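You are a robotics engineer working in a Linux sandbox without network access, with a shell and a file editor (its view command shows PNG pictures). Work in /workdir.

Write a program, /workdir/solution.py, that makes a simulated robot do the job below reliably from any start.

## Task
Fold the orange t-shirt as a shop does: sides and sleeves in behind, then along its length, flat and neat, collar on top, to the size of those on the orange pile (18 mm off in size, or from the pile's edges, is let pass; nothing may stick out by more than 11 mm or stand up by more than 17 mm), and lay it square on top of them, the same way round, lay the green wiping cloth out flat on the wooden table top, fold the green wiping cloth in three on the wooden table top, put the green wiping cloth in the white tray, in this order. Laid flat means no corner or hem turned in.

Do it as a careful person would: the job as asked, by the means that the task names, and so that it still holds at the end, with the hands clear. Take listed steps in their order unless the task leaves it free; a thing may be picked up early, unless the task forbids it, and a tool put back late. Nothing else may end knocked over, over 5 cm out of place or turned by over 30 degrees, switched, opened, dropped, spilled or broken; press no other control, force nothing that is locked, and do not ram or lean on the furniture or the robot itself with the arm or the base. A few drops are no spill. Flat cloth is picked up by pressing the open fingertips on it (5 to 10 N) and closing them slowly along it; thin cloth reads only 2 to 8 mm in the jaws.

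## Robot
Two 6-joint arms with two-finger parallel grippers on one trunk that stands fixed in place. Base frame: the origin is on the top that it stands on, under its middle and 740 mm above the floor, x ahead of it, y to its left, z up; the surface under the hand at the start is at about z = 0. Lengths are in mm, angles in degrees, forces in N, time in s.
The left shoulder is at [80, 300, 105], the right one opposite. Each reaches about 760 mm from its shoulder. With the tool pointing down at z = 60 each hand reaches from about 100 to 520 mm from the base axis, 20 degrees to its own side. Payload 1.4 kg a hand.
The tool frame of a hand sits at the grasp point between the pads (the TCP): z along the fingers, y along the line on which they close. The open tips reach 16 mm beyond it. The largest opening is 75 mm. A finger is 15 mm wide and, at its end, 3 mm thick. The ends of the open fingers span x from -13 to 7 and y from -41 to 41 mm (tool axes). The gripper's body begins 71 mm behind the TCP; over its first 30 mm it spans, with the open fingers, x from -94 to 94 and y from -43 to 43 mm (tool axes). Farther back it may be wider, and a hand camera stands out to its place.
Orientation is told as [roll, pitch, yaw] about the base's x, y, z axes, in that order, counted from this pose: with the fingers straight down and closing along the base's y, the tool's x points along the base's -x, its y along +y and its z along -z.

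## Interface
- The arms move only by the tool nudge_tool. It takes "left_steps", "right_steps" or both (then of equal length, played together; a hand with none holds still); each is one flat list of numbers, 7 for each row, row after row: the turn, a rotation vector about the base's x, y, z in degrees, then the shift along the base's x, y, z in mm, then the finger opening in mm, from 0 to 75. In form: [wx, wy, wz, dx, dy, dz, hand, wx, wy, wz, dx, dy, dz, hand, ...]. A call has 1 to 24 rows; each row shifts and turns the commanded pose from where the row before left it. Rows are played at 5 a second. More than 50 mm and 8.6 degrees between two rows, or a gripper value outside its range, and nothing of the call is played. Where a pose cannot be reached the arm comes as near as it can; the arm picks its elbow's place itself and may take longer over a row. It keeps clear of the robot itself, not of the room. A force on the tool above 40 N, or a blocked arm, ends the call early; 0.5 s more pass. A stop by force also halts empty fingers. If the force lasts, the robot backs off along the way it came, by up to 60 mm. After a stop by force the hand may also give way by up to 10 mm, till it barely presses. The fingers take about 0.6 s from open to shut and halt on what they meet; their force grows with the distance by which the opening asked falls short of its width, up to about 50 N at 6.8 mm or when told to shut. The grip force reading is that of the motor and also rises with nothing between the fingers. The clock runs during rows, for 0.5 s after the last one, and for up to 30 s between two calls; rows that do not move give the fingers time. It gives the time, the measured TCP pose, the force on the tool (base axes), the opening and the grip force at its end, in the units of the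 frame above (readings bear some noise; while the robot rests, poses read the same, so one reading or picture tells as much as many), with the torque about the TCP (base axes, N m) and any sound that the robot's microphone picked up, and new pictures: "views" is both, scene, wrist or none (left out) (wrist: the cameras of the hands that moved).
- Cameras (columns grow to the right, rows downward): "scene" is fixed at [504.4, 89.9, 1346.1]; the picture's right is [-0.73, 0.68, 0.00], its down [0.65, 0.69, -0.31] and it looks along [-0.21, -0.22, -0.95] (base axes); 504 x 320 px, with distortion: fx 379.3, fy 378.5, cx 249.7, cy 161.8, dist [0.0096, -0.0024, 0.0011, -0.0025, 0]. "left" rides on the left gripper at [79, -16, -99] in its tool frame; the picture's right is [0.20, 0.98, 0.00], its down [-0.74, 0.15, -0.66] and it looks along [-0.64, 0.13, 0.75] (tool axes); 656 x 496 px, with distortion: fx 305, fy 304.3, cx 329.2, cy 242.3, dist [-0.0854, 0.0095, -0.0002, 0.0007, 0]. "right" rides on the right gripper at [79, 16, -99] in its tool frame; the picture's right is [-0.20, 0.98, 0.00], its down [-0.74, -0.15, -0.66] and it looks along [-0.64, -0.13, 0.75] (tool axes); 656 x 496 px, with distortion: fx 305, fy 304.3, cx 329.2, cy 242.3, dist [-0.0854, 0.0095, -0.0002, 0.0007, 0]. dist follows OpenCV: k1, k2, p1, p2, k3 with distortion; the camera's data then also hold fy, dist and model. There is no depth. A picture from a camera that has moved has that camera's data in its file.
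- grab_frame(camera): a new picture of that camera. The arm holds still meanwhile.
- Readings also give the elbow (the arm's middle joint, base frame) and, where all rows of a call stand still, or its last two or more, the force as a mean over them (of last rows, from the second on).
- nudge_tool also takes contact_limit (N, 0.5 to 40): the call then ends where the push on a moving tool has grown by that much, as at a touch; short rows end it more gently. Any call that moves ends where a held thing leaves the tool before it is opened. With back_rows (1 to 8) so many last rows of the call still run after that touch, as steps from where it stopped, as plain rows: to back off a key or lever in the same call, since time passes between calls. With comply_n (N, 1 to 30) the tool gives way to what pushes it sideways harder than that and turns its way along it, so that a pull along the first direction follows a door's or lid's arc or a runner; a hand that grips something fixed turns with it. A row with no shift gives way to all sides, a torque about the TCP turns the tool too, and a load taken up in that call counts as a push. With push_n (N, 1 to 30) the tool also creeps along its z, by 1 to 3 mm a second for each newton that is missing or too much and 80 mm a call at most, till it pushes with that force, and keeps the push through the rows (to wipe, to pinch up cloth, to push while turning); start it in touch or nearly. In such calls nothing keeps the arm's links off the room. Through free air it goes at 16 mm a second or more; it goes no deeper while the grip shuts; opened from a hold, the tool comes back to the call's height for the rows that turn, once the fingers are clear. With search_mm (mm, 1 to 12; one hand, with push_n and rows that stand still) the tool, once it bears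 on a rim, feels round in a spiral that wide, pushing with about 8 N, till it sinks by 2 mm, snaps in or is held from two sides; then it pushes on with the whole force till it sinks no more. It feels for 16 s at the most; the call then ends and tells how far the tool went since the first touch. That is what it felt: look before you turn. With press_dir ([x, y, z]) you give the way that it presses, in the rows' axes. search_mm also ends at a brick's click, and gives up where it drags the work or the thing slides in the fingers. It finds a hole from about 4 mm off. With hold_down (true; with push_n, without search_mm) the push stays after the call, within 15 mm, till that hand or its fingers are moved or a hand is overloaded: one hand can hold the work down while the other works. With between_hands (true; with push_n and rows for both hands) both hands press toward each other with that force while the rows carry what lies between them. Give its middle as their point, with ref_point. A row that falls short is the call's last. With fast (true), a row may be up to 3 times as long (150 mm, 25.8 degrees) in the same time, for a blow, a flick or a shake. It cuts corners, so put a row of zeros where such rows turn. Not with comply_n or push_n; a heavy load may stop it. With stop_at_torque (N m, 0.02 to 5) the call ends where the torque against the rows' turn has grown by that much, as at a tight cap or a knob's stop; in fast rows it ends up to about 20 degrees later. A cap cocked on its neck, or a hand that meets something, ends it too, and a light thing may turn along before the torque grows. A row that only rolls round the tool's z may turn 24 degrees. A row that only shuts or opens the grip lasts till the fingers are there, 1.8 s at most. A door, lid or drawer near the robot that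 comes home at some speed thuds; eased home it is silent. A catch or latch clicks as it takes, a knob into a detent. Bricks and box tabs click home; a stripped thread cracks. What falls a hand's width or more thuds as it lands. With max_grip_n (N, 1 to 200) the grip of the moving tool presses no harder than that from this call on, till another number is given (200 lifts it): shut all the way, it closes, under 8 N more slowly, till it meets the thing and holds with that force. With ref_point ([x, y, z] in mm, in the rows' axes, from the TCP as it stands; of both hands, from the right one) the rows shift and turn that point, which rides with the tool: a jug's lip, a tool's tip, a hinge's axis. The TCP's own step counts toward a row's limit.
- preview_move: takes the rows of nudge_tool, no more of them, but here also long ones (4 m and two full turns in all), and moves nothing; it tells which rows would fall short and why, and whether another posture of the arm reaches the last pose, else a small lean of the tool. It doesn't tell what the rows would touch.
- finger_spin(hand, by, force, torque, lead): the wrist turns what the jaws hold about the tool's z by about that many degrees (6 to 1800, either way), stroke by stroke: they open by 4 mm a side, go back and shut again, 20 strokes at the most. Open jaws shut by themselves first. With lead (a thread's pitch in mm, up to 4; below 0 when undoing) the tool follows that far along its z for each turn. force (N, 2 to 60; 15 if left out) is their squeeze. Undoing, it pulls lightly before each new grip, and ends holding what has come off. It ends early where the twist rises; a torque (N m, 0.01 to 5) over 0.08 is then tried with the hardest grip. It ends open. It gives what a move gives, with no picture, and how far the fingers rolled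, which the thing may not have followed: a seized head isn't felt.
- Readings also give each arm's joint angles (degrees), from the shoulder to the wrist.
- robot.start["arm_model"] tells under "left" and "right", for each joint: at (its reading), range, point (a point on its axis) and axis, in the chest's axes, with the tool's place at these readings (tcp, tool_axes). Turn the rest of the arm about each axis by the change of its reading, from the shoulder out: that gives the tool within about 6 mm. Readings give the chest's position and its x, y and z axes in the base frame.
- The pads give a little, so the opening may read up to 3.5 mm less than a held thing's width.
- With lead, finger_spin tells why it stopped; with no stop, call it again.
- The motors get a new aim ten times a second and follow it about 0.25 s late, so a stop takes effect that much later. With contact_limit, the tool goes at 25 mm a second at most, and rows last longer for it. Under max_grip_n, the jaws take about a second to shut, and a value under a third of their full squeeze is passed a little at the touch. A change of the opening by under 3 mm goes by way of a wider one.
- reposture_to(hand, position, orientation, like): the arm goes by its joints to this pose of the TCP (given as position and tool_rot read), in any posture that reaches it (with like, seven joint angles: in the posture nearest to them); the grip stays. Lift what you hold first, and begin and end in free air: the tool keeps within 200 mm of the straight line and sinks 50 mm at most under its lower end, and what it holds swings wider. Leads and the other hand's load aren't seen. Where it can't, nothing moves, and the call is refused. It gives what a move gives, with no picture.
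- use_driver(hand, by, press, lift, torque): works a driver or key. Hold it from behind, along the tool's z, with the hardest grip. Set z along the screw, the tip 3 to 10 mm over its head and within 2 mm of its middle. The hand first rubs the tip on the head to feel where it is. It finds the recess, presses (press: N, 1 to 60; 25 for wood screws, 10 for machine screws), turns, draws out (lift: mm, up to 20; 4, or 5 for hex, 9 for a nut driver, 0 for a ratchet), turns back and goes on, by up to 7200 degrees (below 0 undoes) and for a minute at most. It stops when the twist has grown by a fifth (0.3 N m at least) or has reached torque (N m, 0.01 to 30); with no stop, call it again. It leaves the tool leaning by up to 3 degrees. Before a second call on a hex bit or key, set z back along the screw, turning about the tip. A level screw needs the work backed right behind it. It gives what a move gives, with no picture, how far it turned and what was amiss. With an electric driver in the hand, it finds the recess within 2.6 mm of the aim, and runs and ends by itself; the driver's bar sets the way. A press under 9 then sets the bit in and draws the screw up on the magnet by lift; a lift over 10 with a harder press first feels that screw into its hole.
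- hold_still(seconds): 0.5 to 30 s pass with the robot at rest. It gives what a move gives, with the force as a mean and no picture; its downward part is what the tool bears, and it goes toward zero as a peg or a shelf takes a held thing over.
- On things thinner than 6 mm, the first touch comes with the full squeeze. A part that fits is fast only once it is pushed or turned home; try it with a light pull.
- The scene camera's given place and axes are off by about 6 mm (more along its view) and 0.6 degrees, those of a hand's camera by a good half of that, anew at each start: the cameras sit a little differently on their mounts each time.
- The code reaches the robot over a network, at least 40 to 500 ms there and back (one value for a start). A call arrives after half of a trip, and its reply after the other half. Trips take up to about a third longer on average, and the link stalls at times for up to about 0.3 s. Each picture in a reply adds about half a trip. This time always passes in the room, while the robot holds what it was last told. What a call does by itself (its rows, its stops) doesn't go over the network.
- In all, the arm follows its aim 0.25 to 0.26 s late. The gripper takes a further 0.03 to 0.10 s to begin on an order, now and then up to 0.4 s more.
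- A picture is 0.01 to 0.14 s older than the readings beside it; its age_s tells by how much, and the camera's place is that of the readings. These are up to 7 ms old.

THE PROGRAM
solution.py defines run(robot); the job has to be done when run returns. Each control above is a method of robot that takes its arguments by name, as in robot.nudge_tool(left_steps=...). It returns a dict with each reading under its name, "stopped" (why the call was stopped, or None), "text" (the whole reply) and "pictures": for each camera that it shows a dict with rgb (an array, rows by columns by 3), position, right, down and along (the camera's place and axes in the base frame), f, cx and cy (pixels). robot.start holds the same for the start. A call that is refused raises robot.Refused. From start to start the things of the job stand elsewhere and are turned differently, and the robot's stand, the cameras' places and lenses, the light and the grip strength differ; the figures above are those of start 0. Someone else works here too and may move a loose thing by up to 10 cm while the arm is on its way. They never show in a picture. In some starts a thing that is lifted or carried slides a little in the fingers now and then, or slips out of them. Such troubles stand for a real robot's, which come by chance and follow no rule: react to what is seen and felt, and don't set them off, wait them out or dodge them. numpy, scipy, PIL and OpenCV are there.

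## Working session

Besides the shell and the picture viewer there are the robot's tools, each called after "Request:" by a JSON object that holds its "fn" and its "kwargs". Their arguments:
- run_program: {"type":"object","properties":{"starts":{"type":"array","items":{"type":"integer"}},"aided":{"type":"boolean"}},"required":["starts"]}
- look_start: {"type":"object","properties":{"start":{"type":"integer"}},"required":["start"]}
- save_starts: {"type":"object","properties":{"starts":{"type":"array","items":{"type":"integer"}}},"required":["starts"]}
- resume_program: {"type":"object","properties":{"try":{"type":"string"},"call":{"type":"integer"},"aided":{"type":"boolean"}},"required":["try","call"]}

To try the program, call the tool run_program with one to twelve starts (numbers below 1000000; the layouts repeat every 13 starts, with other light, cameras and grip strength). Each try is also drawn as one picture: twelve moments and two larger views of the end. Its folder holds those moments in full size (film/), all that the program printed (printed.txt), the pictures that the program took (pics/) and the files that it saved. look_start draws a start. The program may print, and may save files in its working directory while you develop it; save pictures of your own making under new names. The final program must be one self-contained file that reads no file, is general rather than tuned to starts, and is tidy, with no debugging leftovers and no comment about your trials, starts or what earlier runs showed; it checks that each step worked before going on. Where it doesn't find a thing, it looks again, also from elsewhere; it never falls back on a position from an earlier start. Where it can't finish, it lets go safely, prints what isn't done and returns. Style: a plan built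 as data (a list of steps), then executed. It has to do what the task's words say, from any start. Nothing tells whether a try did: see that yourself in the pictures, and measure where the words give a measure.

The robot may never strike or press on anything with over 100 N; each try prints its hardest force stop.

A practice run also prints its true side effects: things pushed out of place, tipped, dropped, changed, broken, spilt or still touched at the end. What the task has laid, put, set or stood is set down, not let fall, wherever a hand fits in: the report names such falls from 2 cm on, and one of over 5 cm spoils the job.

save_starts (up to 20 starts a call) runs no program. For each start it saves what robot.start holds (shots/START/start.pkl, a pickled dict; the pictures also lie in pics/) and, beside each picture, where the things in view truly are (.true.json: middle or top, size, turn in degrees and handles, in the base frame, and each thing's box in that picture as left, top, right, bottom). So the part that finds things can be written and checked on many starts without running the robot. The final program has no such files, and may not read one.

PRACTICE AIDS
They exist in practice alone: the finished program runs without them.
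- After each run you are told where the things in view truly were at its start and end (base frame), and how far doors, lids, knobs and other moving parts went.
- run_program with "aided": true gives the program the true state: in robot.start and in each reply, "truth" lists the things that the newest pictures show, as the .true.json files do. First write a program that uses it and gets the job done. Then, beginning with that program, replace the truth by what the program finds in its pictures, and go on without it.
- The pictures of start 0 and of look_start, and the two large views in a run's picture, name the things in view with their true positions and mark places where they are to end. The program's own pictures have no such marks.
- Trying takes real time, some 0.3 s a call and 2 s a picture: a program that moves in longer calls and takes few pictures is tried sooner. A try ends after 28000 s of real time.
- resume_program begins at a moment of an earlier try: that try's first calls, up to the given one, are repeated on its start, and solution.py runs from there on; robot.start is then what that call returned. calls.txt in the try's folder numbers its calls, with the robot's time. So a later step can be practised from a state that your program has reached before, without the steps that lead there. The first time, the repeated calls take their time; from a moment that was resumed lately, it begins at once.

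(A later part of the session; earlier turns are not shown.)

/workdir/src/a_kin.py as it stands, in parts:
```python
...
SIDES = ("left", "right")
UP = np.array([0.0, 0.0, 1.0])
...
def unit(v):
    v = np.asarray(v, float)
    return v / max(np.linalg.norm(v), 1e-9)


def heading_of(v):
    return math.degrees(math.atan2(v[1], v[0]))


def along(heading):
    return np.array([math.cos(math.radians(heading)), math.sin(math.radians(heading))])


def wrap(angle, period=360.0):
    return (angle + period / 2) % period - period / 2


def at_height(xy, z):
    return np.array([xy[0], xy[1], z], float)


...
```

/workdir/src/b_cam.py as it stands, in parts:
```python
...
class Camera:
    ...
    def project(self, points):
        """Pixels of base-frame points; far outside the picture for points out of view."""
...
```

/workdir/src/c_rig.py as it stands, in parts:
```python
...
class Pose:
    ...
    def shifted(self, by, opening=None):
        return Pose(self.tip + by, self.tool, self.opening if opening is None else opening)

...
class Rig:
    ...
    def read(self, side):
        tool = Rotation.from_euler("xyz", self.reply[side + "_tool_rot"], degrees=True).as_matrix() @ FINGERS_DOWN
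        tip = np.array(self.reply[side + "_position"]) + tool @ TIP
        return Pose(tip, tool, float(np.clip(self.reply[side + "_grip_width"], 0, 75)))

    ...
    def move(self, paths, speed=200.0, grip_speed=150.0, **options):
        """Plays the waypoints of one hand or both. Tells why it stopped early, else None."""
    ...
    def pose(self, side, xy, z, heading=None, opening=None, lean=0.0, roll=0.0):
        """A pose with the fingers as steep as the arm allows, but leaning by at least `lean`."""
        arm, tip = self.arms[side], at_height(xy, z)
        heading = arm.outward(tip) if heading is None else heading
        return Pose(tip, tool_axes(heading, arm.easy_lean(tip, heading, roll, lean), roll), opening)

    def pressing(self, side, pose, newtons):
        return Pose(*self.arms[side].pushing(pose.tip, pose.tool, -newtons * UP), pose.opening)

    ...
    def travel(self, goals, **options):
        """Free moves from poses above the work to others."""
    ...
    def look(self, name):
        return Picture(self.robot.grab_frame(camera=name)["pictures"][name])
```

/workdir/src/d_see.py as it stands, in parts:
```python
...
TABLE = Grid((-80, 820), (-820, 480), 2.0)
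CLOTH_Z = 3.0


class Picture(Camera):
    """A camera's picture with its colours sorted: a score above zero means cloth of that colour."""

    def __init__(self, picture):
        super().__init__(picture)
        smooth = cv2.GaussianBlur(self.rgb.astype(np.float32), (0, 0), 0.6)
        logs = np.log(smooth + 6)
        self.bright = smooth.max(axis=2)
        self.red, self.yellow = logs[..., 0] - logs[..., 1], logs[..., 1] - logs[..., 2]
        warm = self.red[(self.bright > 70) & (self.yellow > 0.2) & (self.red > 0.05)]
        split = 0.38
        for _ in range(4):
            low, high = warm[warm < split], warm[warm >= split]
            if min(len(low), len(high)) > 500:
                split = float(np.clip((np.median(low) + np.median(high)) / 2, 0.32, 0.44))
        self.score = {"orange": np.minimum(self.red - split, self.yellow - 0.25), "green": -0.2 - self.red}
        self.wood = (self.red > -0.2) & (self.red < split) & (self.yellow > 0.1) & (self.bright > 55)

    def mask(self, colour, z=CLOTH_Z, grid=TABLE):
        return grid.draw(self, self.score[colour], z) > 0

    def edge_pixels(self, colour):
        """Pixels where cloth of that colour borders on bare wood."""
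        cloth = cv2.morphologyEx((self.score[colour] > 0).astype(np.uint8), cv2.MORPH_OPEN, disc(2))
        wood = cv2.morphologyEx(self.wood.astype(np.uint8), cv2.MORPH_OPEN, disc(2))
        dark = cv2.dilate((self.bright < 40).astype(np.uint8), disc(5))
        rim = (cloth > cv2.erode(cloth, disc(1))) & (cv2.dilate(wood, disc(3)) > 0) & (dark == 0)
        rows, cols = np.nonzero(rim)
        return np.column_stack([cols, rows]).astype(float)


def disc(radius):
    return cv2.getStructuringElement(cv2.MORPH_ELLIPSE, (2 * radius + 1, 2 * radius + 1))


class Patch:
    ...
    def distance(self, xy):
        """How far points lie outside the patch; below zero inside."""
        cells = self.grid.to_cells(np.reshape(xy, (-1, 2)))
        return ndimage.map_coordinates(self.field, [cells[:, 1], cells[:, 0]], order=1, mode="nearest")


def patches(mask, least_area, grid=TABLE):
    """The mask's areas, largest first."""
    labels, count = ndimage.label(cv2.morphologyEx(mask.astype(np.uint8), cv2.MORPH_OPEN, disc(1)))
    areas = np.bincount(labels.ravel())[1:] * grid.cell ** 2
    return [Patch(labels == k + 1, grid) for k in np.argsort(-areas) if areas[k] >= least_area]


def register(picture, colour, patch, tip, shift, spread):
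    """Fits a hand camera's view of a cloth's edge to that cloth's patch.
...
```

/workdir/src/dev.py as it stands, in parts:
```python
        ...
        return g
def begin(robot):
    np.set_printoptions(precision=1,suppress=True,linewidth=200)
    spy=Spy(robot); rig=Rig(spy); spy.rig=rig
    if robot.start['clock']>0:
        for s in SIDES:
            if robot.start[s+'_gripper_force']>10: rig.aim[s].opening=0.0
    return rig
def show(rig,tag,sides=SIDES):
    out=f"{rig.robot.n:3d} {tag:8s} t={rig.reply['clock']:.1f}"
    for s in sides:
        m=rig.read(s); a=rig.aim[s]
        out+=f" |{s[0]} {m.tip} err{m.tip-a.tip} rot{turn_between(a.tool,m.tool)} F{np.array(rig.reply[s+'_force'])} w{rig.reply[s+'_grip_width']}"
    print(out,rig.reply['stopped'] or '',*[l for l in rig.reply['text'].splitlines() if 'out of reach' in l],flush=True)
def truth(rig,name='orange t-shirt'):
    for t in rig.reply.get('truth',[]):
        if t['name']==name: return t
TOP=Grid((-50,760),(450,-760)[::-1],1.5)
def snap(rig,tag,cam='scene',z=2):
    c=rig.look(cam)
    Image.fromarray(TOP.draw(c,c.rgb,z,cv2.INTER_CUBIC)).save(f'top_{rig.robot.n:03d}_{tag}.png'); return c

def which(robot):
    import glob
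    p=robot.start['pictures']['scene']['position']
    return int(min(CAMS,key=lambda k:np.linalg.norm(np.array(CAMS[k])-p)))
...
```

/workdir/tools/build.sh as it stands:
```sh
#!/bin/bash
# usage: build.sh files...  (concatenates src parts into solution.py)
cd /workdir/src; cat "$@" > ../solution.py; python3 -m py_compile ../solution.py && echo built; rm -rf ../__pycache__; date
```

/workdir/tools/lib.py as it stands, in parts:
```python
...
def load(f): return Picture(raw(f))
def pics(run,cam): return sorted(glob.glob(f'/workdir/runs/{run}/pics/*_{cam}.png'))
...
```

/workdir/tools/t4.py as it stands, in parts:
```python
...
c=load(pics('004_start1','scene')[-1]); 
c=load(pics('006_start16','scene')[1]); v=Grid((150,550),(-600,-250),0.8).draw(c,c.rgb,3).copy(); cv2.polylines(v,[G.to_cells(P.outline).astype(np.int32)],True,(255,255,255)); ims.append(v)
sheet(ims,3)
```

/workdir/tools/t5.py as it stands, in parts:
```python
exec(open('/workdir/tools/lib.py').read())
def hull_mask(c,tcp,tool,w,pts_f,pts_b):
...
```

View /workdir/v/a.png

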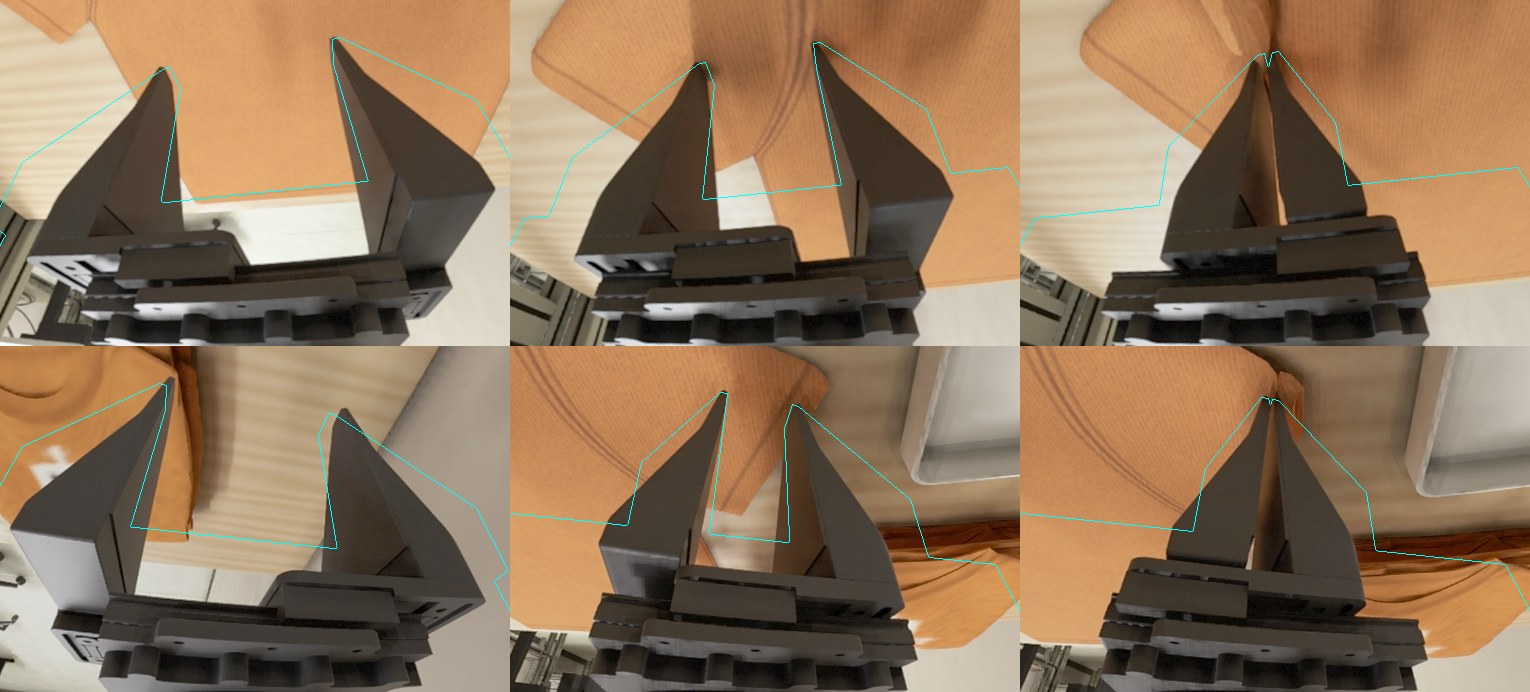

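```bash
cd /workdir; python3 - <<'E'
s=open('src/d_see.py').read()
s=s.replace('''        self.wood = (self.red > -0.2) & (self.red < split) & (self.yellow > 0.1) & (self.bright > 55)
''','''        self.wood = (self.red > -0.2) & (self.red < split) & (self.yellow > 0.1) & (self.bright > 55)
        self.hidden = np.zeros(self.wood.shape, np.uint8)

    def hide_gripper(self, pose):
        """Marks what the fingers and the gripper's body cover in a hand camera's picture."""
        parts = [[(x, sign * (pose.opening / 2 + y), z) for x, y, z in FINGER] for sign in (1, -1)] + [GRIPPER_BODY]
        for part in parts:
            pixels = self.project(pose.tcp + np.array(part) @ pose.tool.T)
            cv2.fillConvexPoly(self.hidden, cv2.convexHull(pixels[pixels[:, 0] > -5000].astype(np.int32)), 1)
        self.hidden = cv2.dilate(self.hidden, disc(14))
''')
s=s.replace("& (dark == 0)\n","& (dark == 0) & (self.hidden == 0)\n")
s=s.replace('''CLOTH_Z = 3.0
''','''CLOTH_Z = 3.0
FINGER = [(x, y, z) for z, xs, ys in ((16, (4, -10), (0, 3)), (-55, (16, -42), (0, 26)), (-72, (16, -42), (0, 26)))
          for x in xs for y in ys]
GRIPPER_BODY = [(x, y, z) for x in (-40, 15) for y in (-52, 52) for z in (-72, -100)]
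''')
s+='''

class Frame:
    """A place and a heading on the table: u runs along the heading, v to its left."""

    def __init__(self, origin, heading):
        self.origin, self.heading = np.array(origin, float), wrap(heading)
        self.axes = np.array([along(heading), along(heading + 90)])

    def local(self, xy):
        return (np.asarray(xy) - self.origin) @ self.axes.T

    def place(self, u, v):
        return self.origin + np.array([u, v]) @ self.axes


def fit_line(points, guess=None):
    """Offset and slope of v over u through the points, heeding outliers little."""
    u, v = np.asarray(points, float).T
    weights = np.ones(len(u))
    for _ in range(6):
        slope, offset = np.polyfit(u, v, 1, w=weights)
        weights = 1 / np.sqrt(1 + ((v - offset - slope * u) / 3) ** 2)
    return offset, slope


def shirt_frame(patch):
    """The mirror axis of a spread shirt, from the top of its shoulders toward its hem, and its misfit."""
    outline = patch.outline[::3]

    def misfit(v):
        frame = Frame(patch.centre + v[1] * along(v[0] + 90), v[0])
        return patch.distance(frame.origin + (frame.local(outline) * [1, -1]) @ frame.axes)

    start = min(np.arange(0, 180, 3.0), key=lambda heading: np.abs(misfit([heading, 0])).mean())
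    fit = optimize.least_squares(misfit, [start, 0.0], loss="soft_l1", f_scale=3).x
    frame = Frame(patch.centre + fit[1] * along(fit[0] + 90), fit[0])
    local = frame.local(patch.outline)
    if local[np.argmax(np.abs(local[:, 1])), 0] > 0:
        frame = Frame(frame.origin, frame.heading + 180)
    top = frame.local(patch.outline)[:, 0].min()
    return Frame(frame.place(top, 0), frame.heading), float(np.abs(misfit(fit)).mean())


def cuff_of(patch, frame, sign):
    """The outer tip and the lower corner of the sleeve on the side `sign` of the frame."""
    local = frame.local(patch.outline) * [1, sign]
    length = local[:, 0].max()
    body = np.median(local[(local[:, 0] > 0.6 * length) & (local[:, 0] < 0.9 * length) & (local[:, 1] > 0), 1])
    sleeve = local[local[:, 1] > body + 20]
    tip, corner = sleeve[np.argmax(sleeve[:, 1])], sleeve[np.argmax(sleeve @ [1, 0.4])]
    return frame.place(*(tip * [1, sign])), frame.place(*(corner * [1, sign]))
'''
open('src/d_see.py','w').write(s)
s=open('src/c_rig.py').read()
s=s.replace('''        return Picture(self.robot.grab_frame(camera=name)["pictures"][name])
''','''        picture = Picture(self.robot.grab_frame(camera=name)["pictures"][name])
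        if name in SIDES:
            picture.hide_gripper(self.read(name))
        return picture
''')
open('src/c_rig.py','w').write(s)
s=open('src/dev.py').read()
s=s.replace("def begin(robot):","LOG=open('log.txt','a')\ndef log(*a): print(*a,file=LOG,flush=True)\ndef begin(robot):")
s=s.replace("    print(out,rig.reply","    log(out,rig.reply").replace("in l],flush=True)","in l])")
s=s.replace("Image.fromarray(TOP","save_top(rig,c,tag,z); return c\ndef save_top(rig,c,tag,z=2):\n    Image.fromarray(TOP").replace("_{tag}.png'); return c","_{tag}.png')")
s+='''
def wrist(rig,side,tag):
    c=rig.look(side); Image.fromarray(c.rgb).save(f'w_{rig.robot.n:03d}_{tag}.png'); return c
'''
open('src/dev.py','w').write(s)
E
cat > src/e4.py <<'E'

SHIFT={s:np.zeros(2) for s in SIDES}; SPREAD={s:18 for s in SIDES}
def zc(rig,s,xy): return 2+6*(np.linalg.norm(np.array(xy)-rig.arms[s].base[:2])/600)**2
def park(rig):
    R=rig.arms['right'].base[:2]; L=rig.arms['left'].base[:2]
    rig.travel({'right':rig.pose('right',R+200*along(-85),200),'left':rig.pose('left',L+200*along(0),200)}); show(rig,'park')
def survey(rig,tag):
    park(rig); c=snap(rig,tag); return patches(c.mask('orange'),20000)
def profile(P,F):
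    L=F.local(P.outline); out=[]
    for sg in (1,-1):
        out.append([int(round((L[np.abs(L[:,0]-u)<6,1]*sg).max())) for u in (40,100,170,250,330,410,475)])
    return out
def fold(rig,s,P,edge,n0,line,depth=36,height=.55,roll=45,delta=0,F=6,off=6,tag=''):
    # n0 outward normal heading; line: Frame whose u axis is the fold line
    w=depth+off; inner=edge-depth*along(n0); mid=edge+(off-w/2)*along(n0)
    h0=min((wrap(n0+90),wrap(n0-90)),key=abs); 
    rig.travel({s:rig.pose(s,mid-SHIFT[s],35,h0,w)}); show(rig,'above',[s])
    c=wrist(rig,s,tag+'above'); d,q=register(c,'orange',P,rig.read(s).tip,SHIFT[s],SPREAD[s]); log('reg',c.fit,q); SHIFT[s]=d; SPREAD[s]=6
    z=zc(rig,s,mid); A=rig.pose(s,mid-d,z,h0,w); B=rig.pose(s,inner-d,z,h0,0)
    rig.move({s:[A.shifted(12*UP),A,rig.pressing(s,A,F*.8)]}); show(rig,'press',[s]); wrist(rig,s,tag+'press')
    rig.move({s:[rig.pressing(s,B,F)]},grip_speed=30); show(rig,'shut',[s]); wrist(rig,s,tag+'shut')
    u,v=line.local(inner); end=line.place(u+delta,-v)-d; a=inner-d
    h1=wrap(2*line.heading-h0); sg=np.sign(along(h1+90)@(a-end))
    path=[B.shifted(8*UP)]; n=10
    for k in range(1,n+1):
        t=k/n; e=(1-math.cos(math.pi*t))/2
        path.append(rig.pose(s,a+(end-a)*e,z+10+abs(v)*height*math.sin(math.pi*t),h0+wrap(h1-h0)*e,0,roll=sg*roll*e))
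    rig.move({s:path},speed=200); show(rig,'arc',[s]); wrist(rig,s,tag+'arc')
    a=rig.aim[s]; back=-a.tool[:,2]; away=at_height(unit(back[:2]),0)
    rig.move({s:[a.shifted(3*UP,22),a.shifted(away*40+12*UP,22),a.shifted(away*50+55*UP,22)]},grip_speed=60,speed=150); show(rig,'release',[s]); wrist(rig,s,tag+'rel')
def run(robot):
    rig=begin(robot); n=which(robot)
    at,depth,height,roll,delta={1:(.5,36,.55,45,0),2:(.5,28,.55,45,-12),4:(.75,36,.55,45,0),5:(.25,36,.55,45,-12),6:(.5,36,.35,45,-12),7:(.5,45,.55,60,-12),10:(.75,28,.4,30,-12),11:(.5,36,.7,60,-12)}[n]
    P=survey(rig,'start')[0]; F,mis=shirt_frame(P); log(F.origin,F.heading,mis)
    for sg in (1,-1):
        tip,low=cuff_of(P,F,sg); log('cuff',F.local(tip),F.local(low))
        n0=heading_of(low-tip)+90*sg
        fold(rig,'right',P,tip+(low-tip)*at,n0,Frame(F.place(0,sg*105),F.heading),depth,height,roll,delta,tag='LR'[sg<0])
        P=survey(rig,'fold')[0]; T=truth(rig); print(profile(P,F),T['top_z'],T['centre'],rig.reply['clock'])
E
tools/build.sh a_kin.py b_cam.py c_rig.py d_see.py dev.py e4.py; python3 - <<'E'
exec(open('/workdir/tools/lib.py').read())
c=load(pics('006_start16','scene')[1]); P=patches(c.mask('orange'),20000)[0]; F,m=shirt_frame(P); print(F.origin,F.heading,m,[F.local(p) for s in (1,-1) for p in cuff_of(P,F,s)])
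E
```

```text
built
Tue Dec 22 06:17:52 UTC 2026
[ 158.7 -260.1] 0.7325931866114104 1.5349524950343811 [array([112.7, 266.7]), array([210.1, 217.4]), array([ 121.8, -275.5]), array([ 208.5, -216.6])]
```

```bash
cd /workdir && ls && ls runs | tail -20 && wc -l src/*.py tools/* && cat src/a_kin.py src/b_cam.py
```

```text
pics
runs
shots
solution.py
src
start0
tools
v
002_start1
003_start1
004_start1
004_start3
006_start16
006_start22
006_start29
006_start3
006_start35
006_start9
  138 src/a_kin.py
   61 src/b_cam.py
  106 src/c_rig.py
  171 src/d_see.py
   52 src/dev.py
   56 src/e2.py
   40 src/e3.py
   40 src/e4.py
    3 tools/build.sh
   24 tools/col.py
   27 tools/lib.py
   16 tools/mont.py
   33 tools/reach.py
   15 tools/t1.py
   22 tools/t2.py
   15 tools/t3.py
   11 tools/t4.py
   14 tools/t5.py
   13 tools/tops.py
    7 tools/txt.py
  864 total
import math

import cv2
import numpy as np
from scipy import ndimage, optimize
from scipy.spatial.transform import Rotation

SIDES = ("left", "right")
UP = np.array([0.0, 0.0, 1.0])


# ---------------------------------------------------------------- geometry

def unit(v):
    v = np.asarray(v, float)
    return v / max(np.linalg.norm(v), 1e-9)


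def heading_of(v):
    return math.degrees(math.atan2(v[1], v[0]))


def along(heading):
    return np.array([math.cos(math.radians(heading)), math.sin(math.radians(heading))])


def wrap(angle, period=360.0):
    return (angle + period / 2) % period - period / 2


def at_height(xy, z):
    return np.array([xy[0], xy[1], z], float)


def turn(axis, degrees):
    return Rotation.from_rotvec(unit(axis) * math.radians(degrees)).as_matrix()


def turn_between(a, b):
    """Rotation vector in degrees that takes the axes a to the axes b."""
    return Rotation.from_matrix(b @ a.T).as_rotvec(degrees=True)


FINGERS_DOWN = np.diag([-1.0, 1.0, -1.0])


def tool_axes(heading, lean=0.0, roll=0.0):
    """Fingers down, closing across `heading`; the tips lean toward it, and roll toward its left."""
    return turn(UP, heading) @ turn([1, 0, 0], roll) @ turn([0, 1, 0], -lean) @ FINGERS_DOWN


# -------------------------------------------------------------- kinematics

TIP = np.array([-3.0, 0.0, 16.0])


class Arm:
    """Closed-form model of one arm. Poses are those of the point between the fingertips."""

    JOINTS = (0, 1, 3, 4, 5, 6)
    STIFFNESS = np.array([80.0, 80.0, 80.0, 10.0, 10.0, 10.0])

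    def __init__(self, side, start):
        model = start["arm_model"][side]
        points = np.array(model["point"]) + np.array(start["chest position"])
        axes = np.array(model["tool_axes"]).T
        self.mirror = np.diag([1.0, -1.0 if side == "left" else 1.0, 1.0])
        self.base = np.array([points[0][0], points[0][1], points[1][2]])
        self.offset = np.linalg.norm(points[1][:2] - points[0][:2])
        self.upper = np.linalg.norm(points[3] - points[1])
        self.fore = np.linalg.norm(points[4] - points[3])
        fore = points[4] - points[3]
        self.crook = model["at"][1] + model["at"][3] - math.degrees(math.atan2(np.hypot(*fore[:2]), fore[2]))
        wrist = points[6] + axes[:, 2] * ((points[5] - points[6]) @ axes[:, 2])
        self.link = np.linalg.norm(wrist - points[4])
        tcp = np.array(model["tcp"]) + np.array(start["chest position"])
        self.hand = axes.T @ (tcp - wrist) * [1, 0, 1] + TIP
        self.limits = np.array([model["range"][j] for j in self.JOINTS], float)

    def frames(self, q):
        """Points on the six joint axes, the axes, the tip and the tool's axes."""
        a1, a2, a3, a4, a5, a6 = np.radians(q)
        out = np.array([math.cos(a1), math.sin(a1), 0.0])
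        across = np.array([-math.sin(a1), math.cos(a1), 0.0])
        ray = lambda angle: math.sin(angle) * out + math.cos(angle) * UP
        shoulder = self.offset * out
        elbow = shoulder + self.upper * ray(a2)
        knuckle = elbow + self.fore * ray(a2 + a3 - math.radians(self.crook))
        wrist = knuckle + self.link * ray(a2 + a3 + a4)
        z = math.sin(a5) * ray(a2 + a3 + a4) + math.cos(a5) * across
        hinge = ray(a2 + a3 + a4 + math.pi / 2)
        x = math.cos(a6) * hinge + math.sin(a6) * np.cross(z, hinge)
        m = self.mirror
        tool = np.column_stack([m @ x, np.cross(m @ z, m @ x), m @ z])
        points = np.array([0 * UP, shoulder, elbow, knuckle, wrist, wrist]) @ m + self.base
        axes = np.array([UP, across, across, across, hinge, z]) @ m * m[1, 1]
        return points, axes, points[4] + tool @ self.hand, tool

    def solve(self, tip, tool):
        """Joint angles for a pose, and the margin (degrees, or mm of stretch) left to the arm's limits."""
        m = self.mirror
        wrist = m @ (tip - tool @ self.hand - self.base)
        x, z = m @ tool[:, 0], m @ tool[:, 2]
        a1 = math.atan2(wrist[1], wrist[0])
        out = np.array([math.cos(a1), math.sin(a1), 0.0])
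        across = np.array([-math.sin(a1), math.cos(a1), 0.0])
        pitch = math.atan2(z @ out, z[2]) % (2 * math.pi)
        a5 = math.acos(np.clip(z @ across, -1, 1))
        hinge = math.cos(pitch) * out - math.sin(pitch) * UP
        a6 = math.atan2(x @ np.cross(z, hinge), x @ hinge)
        r = wrist @ out - self.link * math.sin(pitch) - self.offset
        h = wrist[2] - self.link * math.cos(pitch)
        span = math.hypot(r, h)
        bend = math.acos(np.clip((span ** 2 - self.upper ** 2 - self.fore ** 2) / (2 * self.upper * self.fore), -1, 1))
        a2 = math.atan2(r, h) - math.atan2(self.fore * math.sin(bend), self.upper + self.fore * math.cos(bend))
        a3 = bend + math.radians(self.crook)
        q = np.degrees([a1, a2, a3, pitch - a2 - a3, a5, a6])
        margin = min((q - self.limits[:, 0]).min(), (self.limits[:, 1] - q).min(), self.upper + self.fore - span)
        return q, margin

    def jacobian(self, q):
        points, axes, tip, _ = self.frames(q)
        return np.vstack([np.cross(axes, tip - points).T / 1000, axes.T])

    def pushing(self, tip, tool, force):
        """The pose to command so that the soft joints, held at the given pose, push with `force`."""
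        q, _ = self.solve(tip, tool)
        torque = self.jacobian(q)[:3].T @ force
        return self.frames(q + np.degrees(torque / self.STIFFNESS))[2:]

    def easy_lean(self, tip, heading, roll=0.0, least=0.0, most=90.0, margin=8.0):
        """The smallest lean from `least` on at which the pose is reached with a margin, else the best one."""
        leans = np.arange(least, most + 0.1, 2.0)
        margins = np.array([self.solve(tip, tool_axes(heading, lean, roll))[1] for lean in leans])
        return leans[np.argmax(np.minimum(margins, margin))]

    def outward(self, point):
        return heading_of(np.asarray(point)[:2] - self.base[:2])


# ----------------------------------------------------------------- cameras

class Camera:
    """One picture with the place and lens of the camera that took it."""

    def __init__(self, picture):
        self.rgb = np.ascontiguousarray(np.asarray(picture["rgb"], np.uint8))
        self.position = np.array(picture["position"], float)
        axes = np.column_stack([picture["right"], picture["down"], picture["along"]])
        self.axes = Rotation.from_matrix(axes).as_matrix()
        self.focal = np.array([picture["f"], picture.get("fy", picture["f"])], float)
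        self.centre = np.array([picture["cx"], picture["cy"]], float)
        self.dist = np.array(picture.get("dist", np.zeros(5)), float)

    def project(self, points):
        """Pixels of base-frame points; far outside the picture for points out of view."""
        local = (np.asarray(points, float) - self.position) @ self.axes
        depth = local[..., 2]
        x, y = (local[..., k] / np.maximum(depth, 1.0) for k in (0, 1))
        r2 = x * x + y * y
        k1, k2, p1, p2, k3 = self.dist
        gain = 1 + r2 * (k1 + r2 * (k2 + r2 * k3))
        bent = np.stack([x * gain + 2 * p1 * x * y + p2 * (r2 + 2 * x * x),
                         y * gain + p1 * (r2 + 2 * y * y) + 2 * p2 * x * y], -1)
        return np.where(((depth > 1) & (r2 < 4))[..., None], bent * self.focal + self.centre, -1e4)

    def rays(self, pixels):
        lens = np.array([[self.focal[0], 0, self.centre[0]], [0, self.focal[1], self.centre[1]], [0, 0, 1]])
        flat = cv2.undistortPoints(np.asarray(pixels, float).reshape(-1, 1, 2), lens, self.dist).reshape(-1, 2)
        return np.column_stack([flat, np.ones(len(flat))]) @ self.axes.T

    def on_level(self, pixels, z=0.0):
        rays = self.rays(pixels)
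        return (self.position + rays * ((z - self.position[2]) / rays[:, 2:]))[:, :2]


class Grid:
    """A map of a level: the picture's top is far from the robot, its left is the robot's left."""

    def __init__(self, x_range, y_range, cell):
        self.top, self.left, self.cell = x_range[1], y_range[1], cell
        self.shape = (int((x_range[1] - x_range[0]) / cell), int((y_range[1] - y_range[0]) / cell))

    def to_base(self, cols_rows):
        cols_rows = np.asarray(cols_rows, float)
        return np.stack([self.top - cols_rows[..., 1] * self.cell, self.left - cols_rows[..., 0] * self.cell], -1)

    def to_cells(self, xy):
        xy = np.asarray(xy, float)
        return np.stack([self.left - xy[..., 1], self.top - xy[..., 0]], -1) / self.cell

    def points(self):
        return self.to_base(np.stack(np.meshgrid(np.arange(self.shape[1]), np.arange(self.shape[0])), -1))

    def draw(self, camera, image, z=0.0, interpolation=cv2.INTER_LINEAR):
        """What `image` (aligned with the camera's picture) shows on the level z."""
        xy = self.points()
        pixels = camera.project(np.dstack([xy, np.full(self.shape, float(z))])).astype(np.float32)
        return cv2.remap(image, pixels[..., 0], pixels[..., 1], interpolation)
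```

```bash
cd /workdir && cat src/c_rig.py src/d_see.py
```

```text
# ------------------------------------------------------------------ motion

class Pose:
    def __init__(self, tip, tool, opening=None):
        self.tip, self.tool, self.opening = np.array(tip, float), np.array(tool, float), opening

    @property
    def tcp(self):
        return self.tip - self.tool @ TIP

    def shifted(self, by, opening=None):
        return Pose(self.tip + by, self.tool, self.opening if opening is None else opening)

    def toward(self, other, share):
        spin = Rotation.from_rotvec(turn_between(self.tool, other.tool) * share, degrees=True).as_matrix()
        return Pose(self.tip + (other.tip - self.tip) * share, spin @ self.tool,
                    self.opening + (other.opening - self.opening) * share)


class Rig:
    """Both arms: keeps the commanded poses and turns paths into rows."""

    def __init__(self, robot):
        self.robot, self.reply = robot, dict(robot.start)
        self.arms = {side: Arm(side, robot.start) for side in SIDES}
        self.aim = {side: self.read(side) for side in SIDES}

    def read(self, side):
        tool = Rotation.from_euler("xyz", self.reply[side + "_tool_rot"], degrees=True).as_matrix() @ FINGERS_DOWN
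        tip = np.array(self.reply[side + "_position"]) + tool @ TIP
        return Pose(tip, tool, float(np.clip(self.reply[side + "_grip_width"], 0, 75)))

    def rows_along(self, paths, speed, grip_speed):
        """One pose a row for each hand; the hands pass their waypoints together."""
        rows = {side: [] for side in paths}
        last = {side: self.aim[side] for side in paths}
        for k in range(max(map(len, paths.values()))):
            goals, count = {}, 1
            for side, path in paths.items():
                goal, old = path[min(k, len(path) - 1)], last[side]
                goal = goals[side] = Pose(goal.tip, goal.tool, old.opening if goal.opening is None else goal.opening)
                count = max(count, np.linalg.norm(goal.tcp - old.tcp) / min(speed / 5, 140),
                            np.linalg.norm(turn_between(old.tool, goal.tool)) / np.clip(speed / 25, 8, 24),
                            abs(goal.opening - old.opening) / (grip_speed / 5))
            count = math.ceil(count - 1e-6)
            for side, goal in goals.items():
                rows[side] += [last[side].toward(goal, (n + 1) / count) for n in range(count)]
            last = goals
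        return rows

    def move(self, paths, speed=200.0, grip_speed=150.0, **options):
        """Plays the waypoints of one hand or both. Tells why it stopped early, else None."""
        rows = self.rows_along(paths, speed, grip_speed)
        count = len(next(iter(rows.values())))
        for first in range(0, count, 24):
            steps = {}
            for side in rows:
                poses = [self.aim[side]] + rows[side][first:first + 24]
                steps[side + "_steps"] = [[*turn_between(a.tool, b.tool), *(b.tcp - a.tcp), min(max(b.opening, 0), 75)]
                                          for a, b in zip(poses, poses[1:])]
                self.aim[side] = poses[-1]
            table = np.vstack(list(steps.values()))
            extra = dict(options)
            if np.linalg.norm(table[:, :3], axis=1).max() > 8.5 or np.linalg.norm(table[:, 3:6], axis=1).max() > 49.5:
                extra["fast"] = True
            self.reply = self.robot.nudge_tool(**{k: [float(v) for row in t for v in row] for k, t in steps.items()}, **extra)
            short = [line for line in self.reply["text"].splitlines() if "out of reach" in line]
            if self.reply["stopped"] or short:
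                for side in rows:
                    here = self.read(side)
                    self.aim[side] = Pose(here.tip, here.tool, self.aim[side].opening)
                return self.reply["stopped"] or short[0]
        return None

    def pose(self, side, xy, z, heading=None, opening=None, lean=0.0, roll=0.0):
        """A pose with the fingers as steep as the arm allows, but leaning by at least `lean`."""
        arm, tip = self.arms[side], at_height(xy, z)
        heading = arm.outward(tip) if heading is None else heading
        return Pose(tip, tool_axes(heading, arm.easy_lean(tip, heading, roll, lean), roll), opening)

    def pressing(self, side, pose, newtons):
        return Pose(*self.arms[side].pushing(pose.tip, pose.tool, -newtons * UP), pose.opening)

    def by_joints(self, side, start, goal, count):
        """Waypoints from one pose to another, straight in the joints, which keeps them within reach."""
        arm = self.arms[side]
        q0, q1 = arm.solve(start.tip, start.tool)[0], arm.solve(goal.tip, goal.tool)[0]
        return [Pose(*arm.frames(q0 + (q1 - q0) * (k + 1) / count)[2:], goal.opening) for k in range(count)]

    def travel(self, goals, **options):
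        """Free moves from poses above the work to others."""
        count = 1
        for side, goal in goals.items():
            arm, start = self.arms[side], self.aim[side]
            swing = np.abs(arm.solve(goal.tip, goal.tool)[0] - arm.solve(start.tip, start.tool)[0]).max()
            count = max(count, math.ceil(np.linalg.norm(goal.tip - start.tip) / 80), math.ceil(swing / 16))
        paths = {side: self.by_joints(side, self.aim[side], goal, count) for side, goal in goals.items()}
        return self.move(paths, speed=600, grip_speed=400, **options)

    def look(self, name):
        picture = Picture(self.robot.grab_frame(camera=name)["pictures"][name])
        if name in SIDES:
            picture.hide_gripper(self.read(name))
        return picture


# ------------------------------------------------------------------ seeing

TABLE = Grid((-80, 820), (-820, 480), 2.0)
CLOTH_Z = 3.0
FINGER = [(x, y, z) for z, xs, ys in ((16, (4, -10), (0, 3)), (-55, (16, -42), (0, 26)), (-72, (16, -42), (0, 26)))
          for x in xs for y in ys]
GRIPPER_BODY = [(x, y, z) for x in (-40, 15) for y in (-52, 52) for z in (-72, -100)]


class Picture(Camera):
    """A camera's picture with its colours sorted: a score above zero means cloth of that colour."""

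    def __init__(self, picture):
        super().__init__(picture)
        smooth = cv2.GaussianBlur(self.rgb.astype(np.float32), (0, 0), 0.6)
        logs = np.log(smooth + 6)
        self.bright = smooth.max(axis=2)
        self.red, self.yellow = logs[..., 0] - logs[..., 1], logs[..., 1] - logs[..., 2]
        warm = self.red[(self.bright > 70) & (self.yellow > 0.2) & (self.red > 0.05)]
        split = 0.38
        for _ in range(4):
            low, high = warm[warm < split], warm[warm >= split]
            if min(len(low), len(high)) > 500:
                split = float(np.clip((np.median(low) + np.median(high)) / 2, 0.32, 0.44))
        self.score = {"orange": np.minimum(self.red - split, self.yellow - 0.25), "green": -0.2 - self.red}
        self.wood = (self.red > -0.2) & (self.red < split) & (self.yellow > 0.1) & (self.bright > 55)
        self.hidden = np.zeros(self.wood.shape, np.uint8)

    def hide_gripper(self, pose):
        """Marks what the fingers and the gripper's body cover in a hand camera's picture."""
        parts = [[(x, sign * (pose.opening / 2 + y), z) for x, y, z in FINGER] for sign in (1, -1)] + [GRIPPER_BODY]
        for part in parts:
            pixels = self.project(pose.tcp + np.array(part) @ pose.tool.T)
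            cv2.fillConvexPoly(self.hidden, cv2.convexHull(pixels[pixels[:, 0] > -5000].astype(np.int32)), 1)
        self.hidden = cv2.dilate(self.hidden, disc(14))

    def mask(self, colour, z=CLOTH_Z, grid=TABLE):
        return grid.draw(self, self.score[colour], z) > 0

    def edge_pixels(self, colour):
        """Pixels where cloth of that colour borders on bare wood."""
        cloth = cv2.morphologyEx((self.score[colour] > 0).astype(np.uint8), cv2.MORPH_OPEN, disc(2))
        wood = cv2.morphologyEx(self.wood.astype(np.uint8), cv2.MORPH_OPEN, disc(2))
        dark = cv2.dilate((self.bright < 40).astype(np.uint8), disc(5))
        rim = (cloth > cv2.erode(cloth, disc(1))) & (cv2.dilate(wood, disc(3)) > 0) & (dark == 0) & (self.hidden == 0)
        rows, cols = np.nonzero(rim)
        return np.column_stack([cols, rows]).astype(float)


def disc(radius):
    return cv2.getStructuringElement(cv2.MORPH_ELLIPSE, (2 * radius + 1, 2 * radius + 1))


class Patch:
    """A connected area on the table map."""

    def __init__(self, mask, grid=TABLE):
        self.mask, self.grid = ndimage.binary_fill_holes(mask), grid
        rows, cols = np.nonzero(self.mask)
        self.points = grid.to_base(np.column_stack([cols, rows]))
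        self.area = len(rows) * grid.cell ** 2
        self.centre = self.points.mean(axis=0)
        inside = self.mask.astype(np.uint8)
        contour = max(cv2.findContours(inside, cv2.RETR_EXTERNAL, cv2.CHAIN_APPROX_NONE)[0], key=len)
        self.outline = grid.to_base(contour[:, 0])
        inner, outer = (cv2.distanceTransform(m, cv2.DIST_L2, cv2.DIST_MASK_PRECISE) for m in (inside, 1 - inside))
        self.field = cv2.GaussianBlur(np.where(self.mask, 0.5 - inner, outer - 0.5).astype(float), (0, 0), 1.0) * grid.cell

    def distance(self, xy):
        """How far points lie outside the patch; below zero inside."""
        cells = self.grid.to_cells(np.reshape(xy, (-1, 2)))
        return ndimage.map_coordinates(self.field, [cells[:, 1], cells[:, 0]], order=1, mode="nearest")


def patches(mask, least_area, grid=TABLE):
    """The mask's areas, largest first."""
    labels, count = ndimage.label(cv2.morphologyEx(mask.astype(np.uint8), cv2.MORPH_OPEN, disc(1)))
    areas = np.bincount(labels.ravel())[1:] * grid.cell ** 2
    return [Patch(labels == k + 1, grid) for k in np.argsort(-areas) if areas[k] >= least_area]


def register(picture, colour, patch, tip, shift, spread):
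    """Fits a hand camera's view of a cloth's edge to that cloth's patch.

    Corrects the picture's pose in place. Gives the shift from the tip's reading to its place on the
    map, and the share of the edge that fits.
    """
    pixels = picture.edge_pixels(colour)
    if len(pixels) < 60:
        return np.array(shift), 0.0
    rays = picture.rays(pixels[::max(1, len(pixels) // 400)])
    arm = picture.position - tip

    def seen(v, rays):
        spin = Rotation.from_rotvec(v[3:], degrees=True).as_matrix()
        eye, turned = tip + v[:3] + spin @ arm, rays @ spin.T
        return (eye + turned * ((CLOTH_Z - eye[2]) / np.minimum(turned[:, 2:], -0.05)))[:, :2]

    prior = np.array([*shift, 0, 0, 0, 0], float)
    sigma = np.array([spread, spread, 5, 2.5, 2.5, 2.0])
    first = seen(prior, rays)
    far = np.linalg.norm(first - tip[:2], axis=1)
    keep = (far < 330) & (np.abs(patch.distance(first)) < 25 + 1.5 * spread + 0.1 * far)
    if keep.sum() < 30:
        return np.array(shift), 0.0
    rays, noise = rays[keep], 1.5 + far[keep] / 100
    weight = math.sqrt(40 / len(rays))
    v = prior
    for reach in (8.0, 3.0, 1.5):
        def misfit(v):
            e = patch.distance(seen(v, rays)) / noise
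            return np.r_[weight * np.sign(e) * reach * np.sqrt(np.log1p((e / reach) ** 2)), (v - prior) / sigma]
        v = optimize.least_squares(misfit, v, x_scale=sigma, max_nfev=25).x
    spin = Rotation.from_rotvec(v[3:], degrees=True).as_matrix()
    picture.position, picture.axes = tip + v[:3] + spin @ arm, spin @ picture.axes
    picture.fit = v
    return v[:2], float(np.mean(np.abs(patch.distance(seen(v, rays))) < 2 * noise))


class Frame:
    """A place and a heading on the table: u runs along the heading, v to its left."""

    def __init__(self, origin, heading):
        self.origin, self.heading = np.array(origin, float), wrap(heading)
        self.axes = np.array([along(heading), along(heading + 90)])

    def local(self, xy):
        return (np.asarray(xy) - self.origin) @ self.axes.T

    def place(self, u, v):
        return self.origin + np.array([u, v]) @ self.axes


def fit_line(points, guess=None):
    """Offset and slope of v over u through the points, heeding outliers little."""
    u, v = np.asarray(points, float).T
    weights = np.ones(len(u))
    for _ in range(6):
        slope, offset = np.polyfit(u, v, 1, w=weights)
        weights = 1 / np.sqrt(1 + ((v - offset - slope * u) / 3) ** 2)
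    return offset, slope


def shirt_frame(patch):
    """The mirror axis of a spread shirt, from the top of its shoulders toward its hem, and its misfit."""
    outline = patch.outline[::3]

    def misfit(v):
        frame = Frame(patch.centre + v[1] * along(v[0] + 90), v[0])
        return patch.distance(frame.origin + (frame.local(outline) * [1, -1]) @ frame.axes)

    start = min(np.arange(0, 180, 3.0), key=lambda heading: np.abs(misfit([heading, 0])).mean())
    fit = optimize.least_squares(misfit, [start, 0.0], loss="soft_l1", f_scale=3).x
    frame = Frame(patch.centre + fit[1] * along(fit[0] + 90), fit[0])
    local = frame.local(patch.outline)
    if local[np.argmax(np.abs(local[:, 1])), 0] > 0:
        frame = Frame(frame.origin, frame.heading + 180)
    top = frame.local(patch.outline)[:, 0].min()
    return Frame(frame.place(top, 0), frame.heading), float(np.abs(misfit(fit)).mean())


def cuff_of(patch, frame, sign):
    """The outer tip and the lower corner of the sleeve on the side `sign` of the frame."""
    local = frame.local(patch.outline) * [1, sign]
    length = local[:, 0].max()
    body = np.median(local[(local[:, 0] > 0.6 * length) & (local[:, 0] < 0.9 * length) & (local[:, 1] > 0), 1])
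    sleeve = local[local[:, 1] > body + 20]
    tip, corner = sleeve[np.argmax(sleeve[:, 1])], sleeve[np.argmax(sleeve @ [1, 0.4])]
    return frame.place(*(tip * [1, sign])), frame.place(*(corner * [1, sign]))
```

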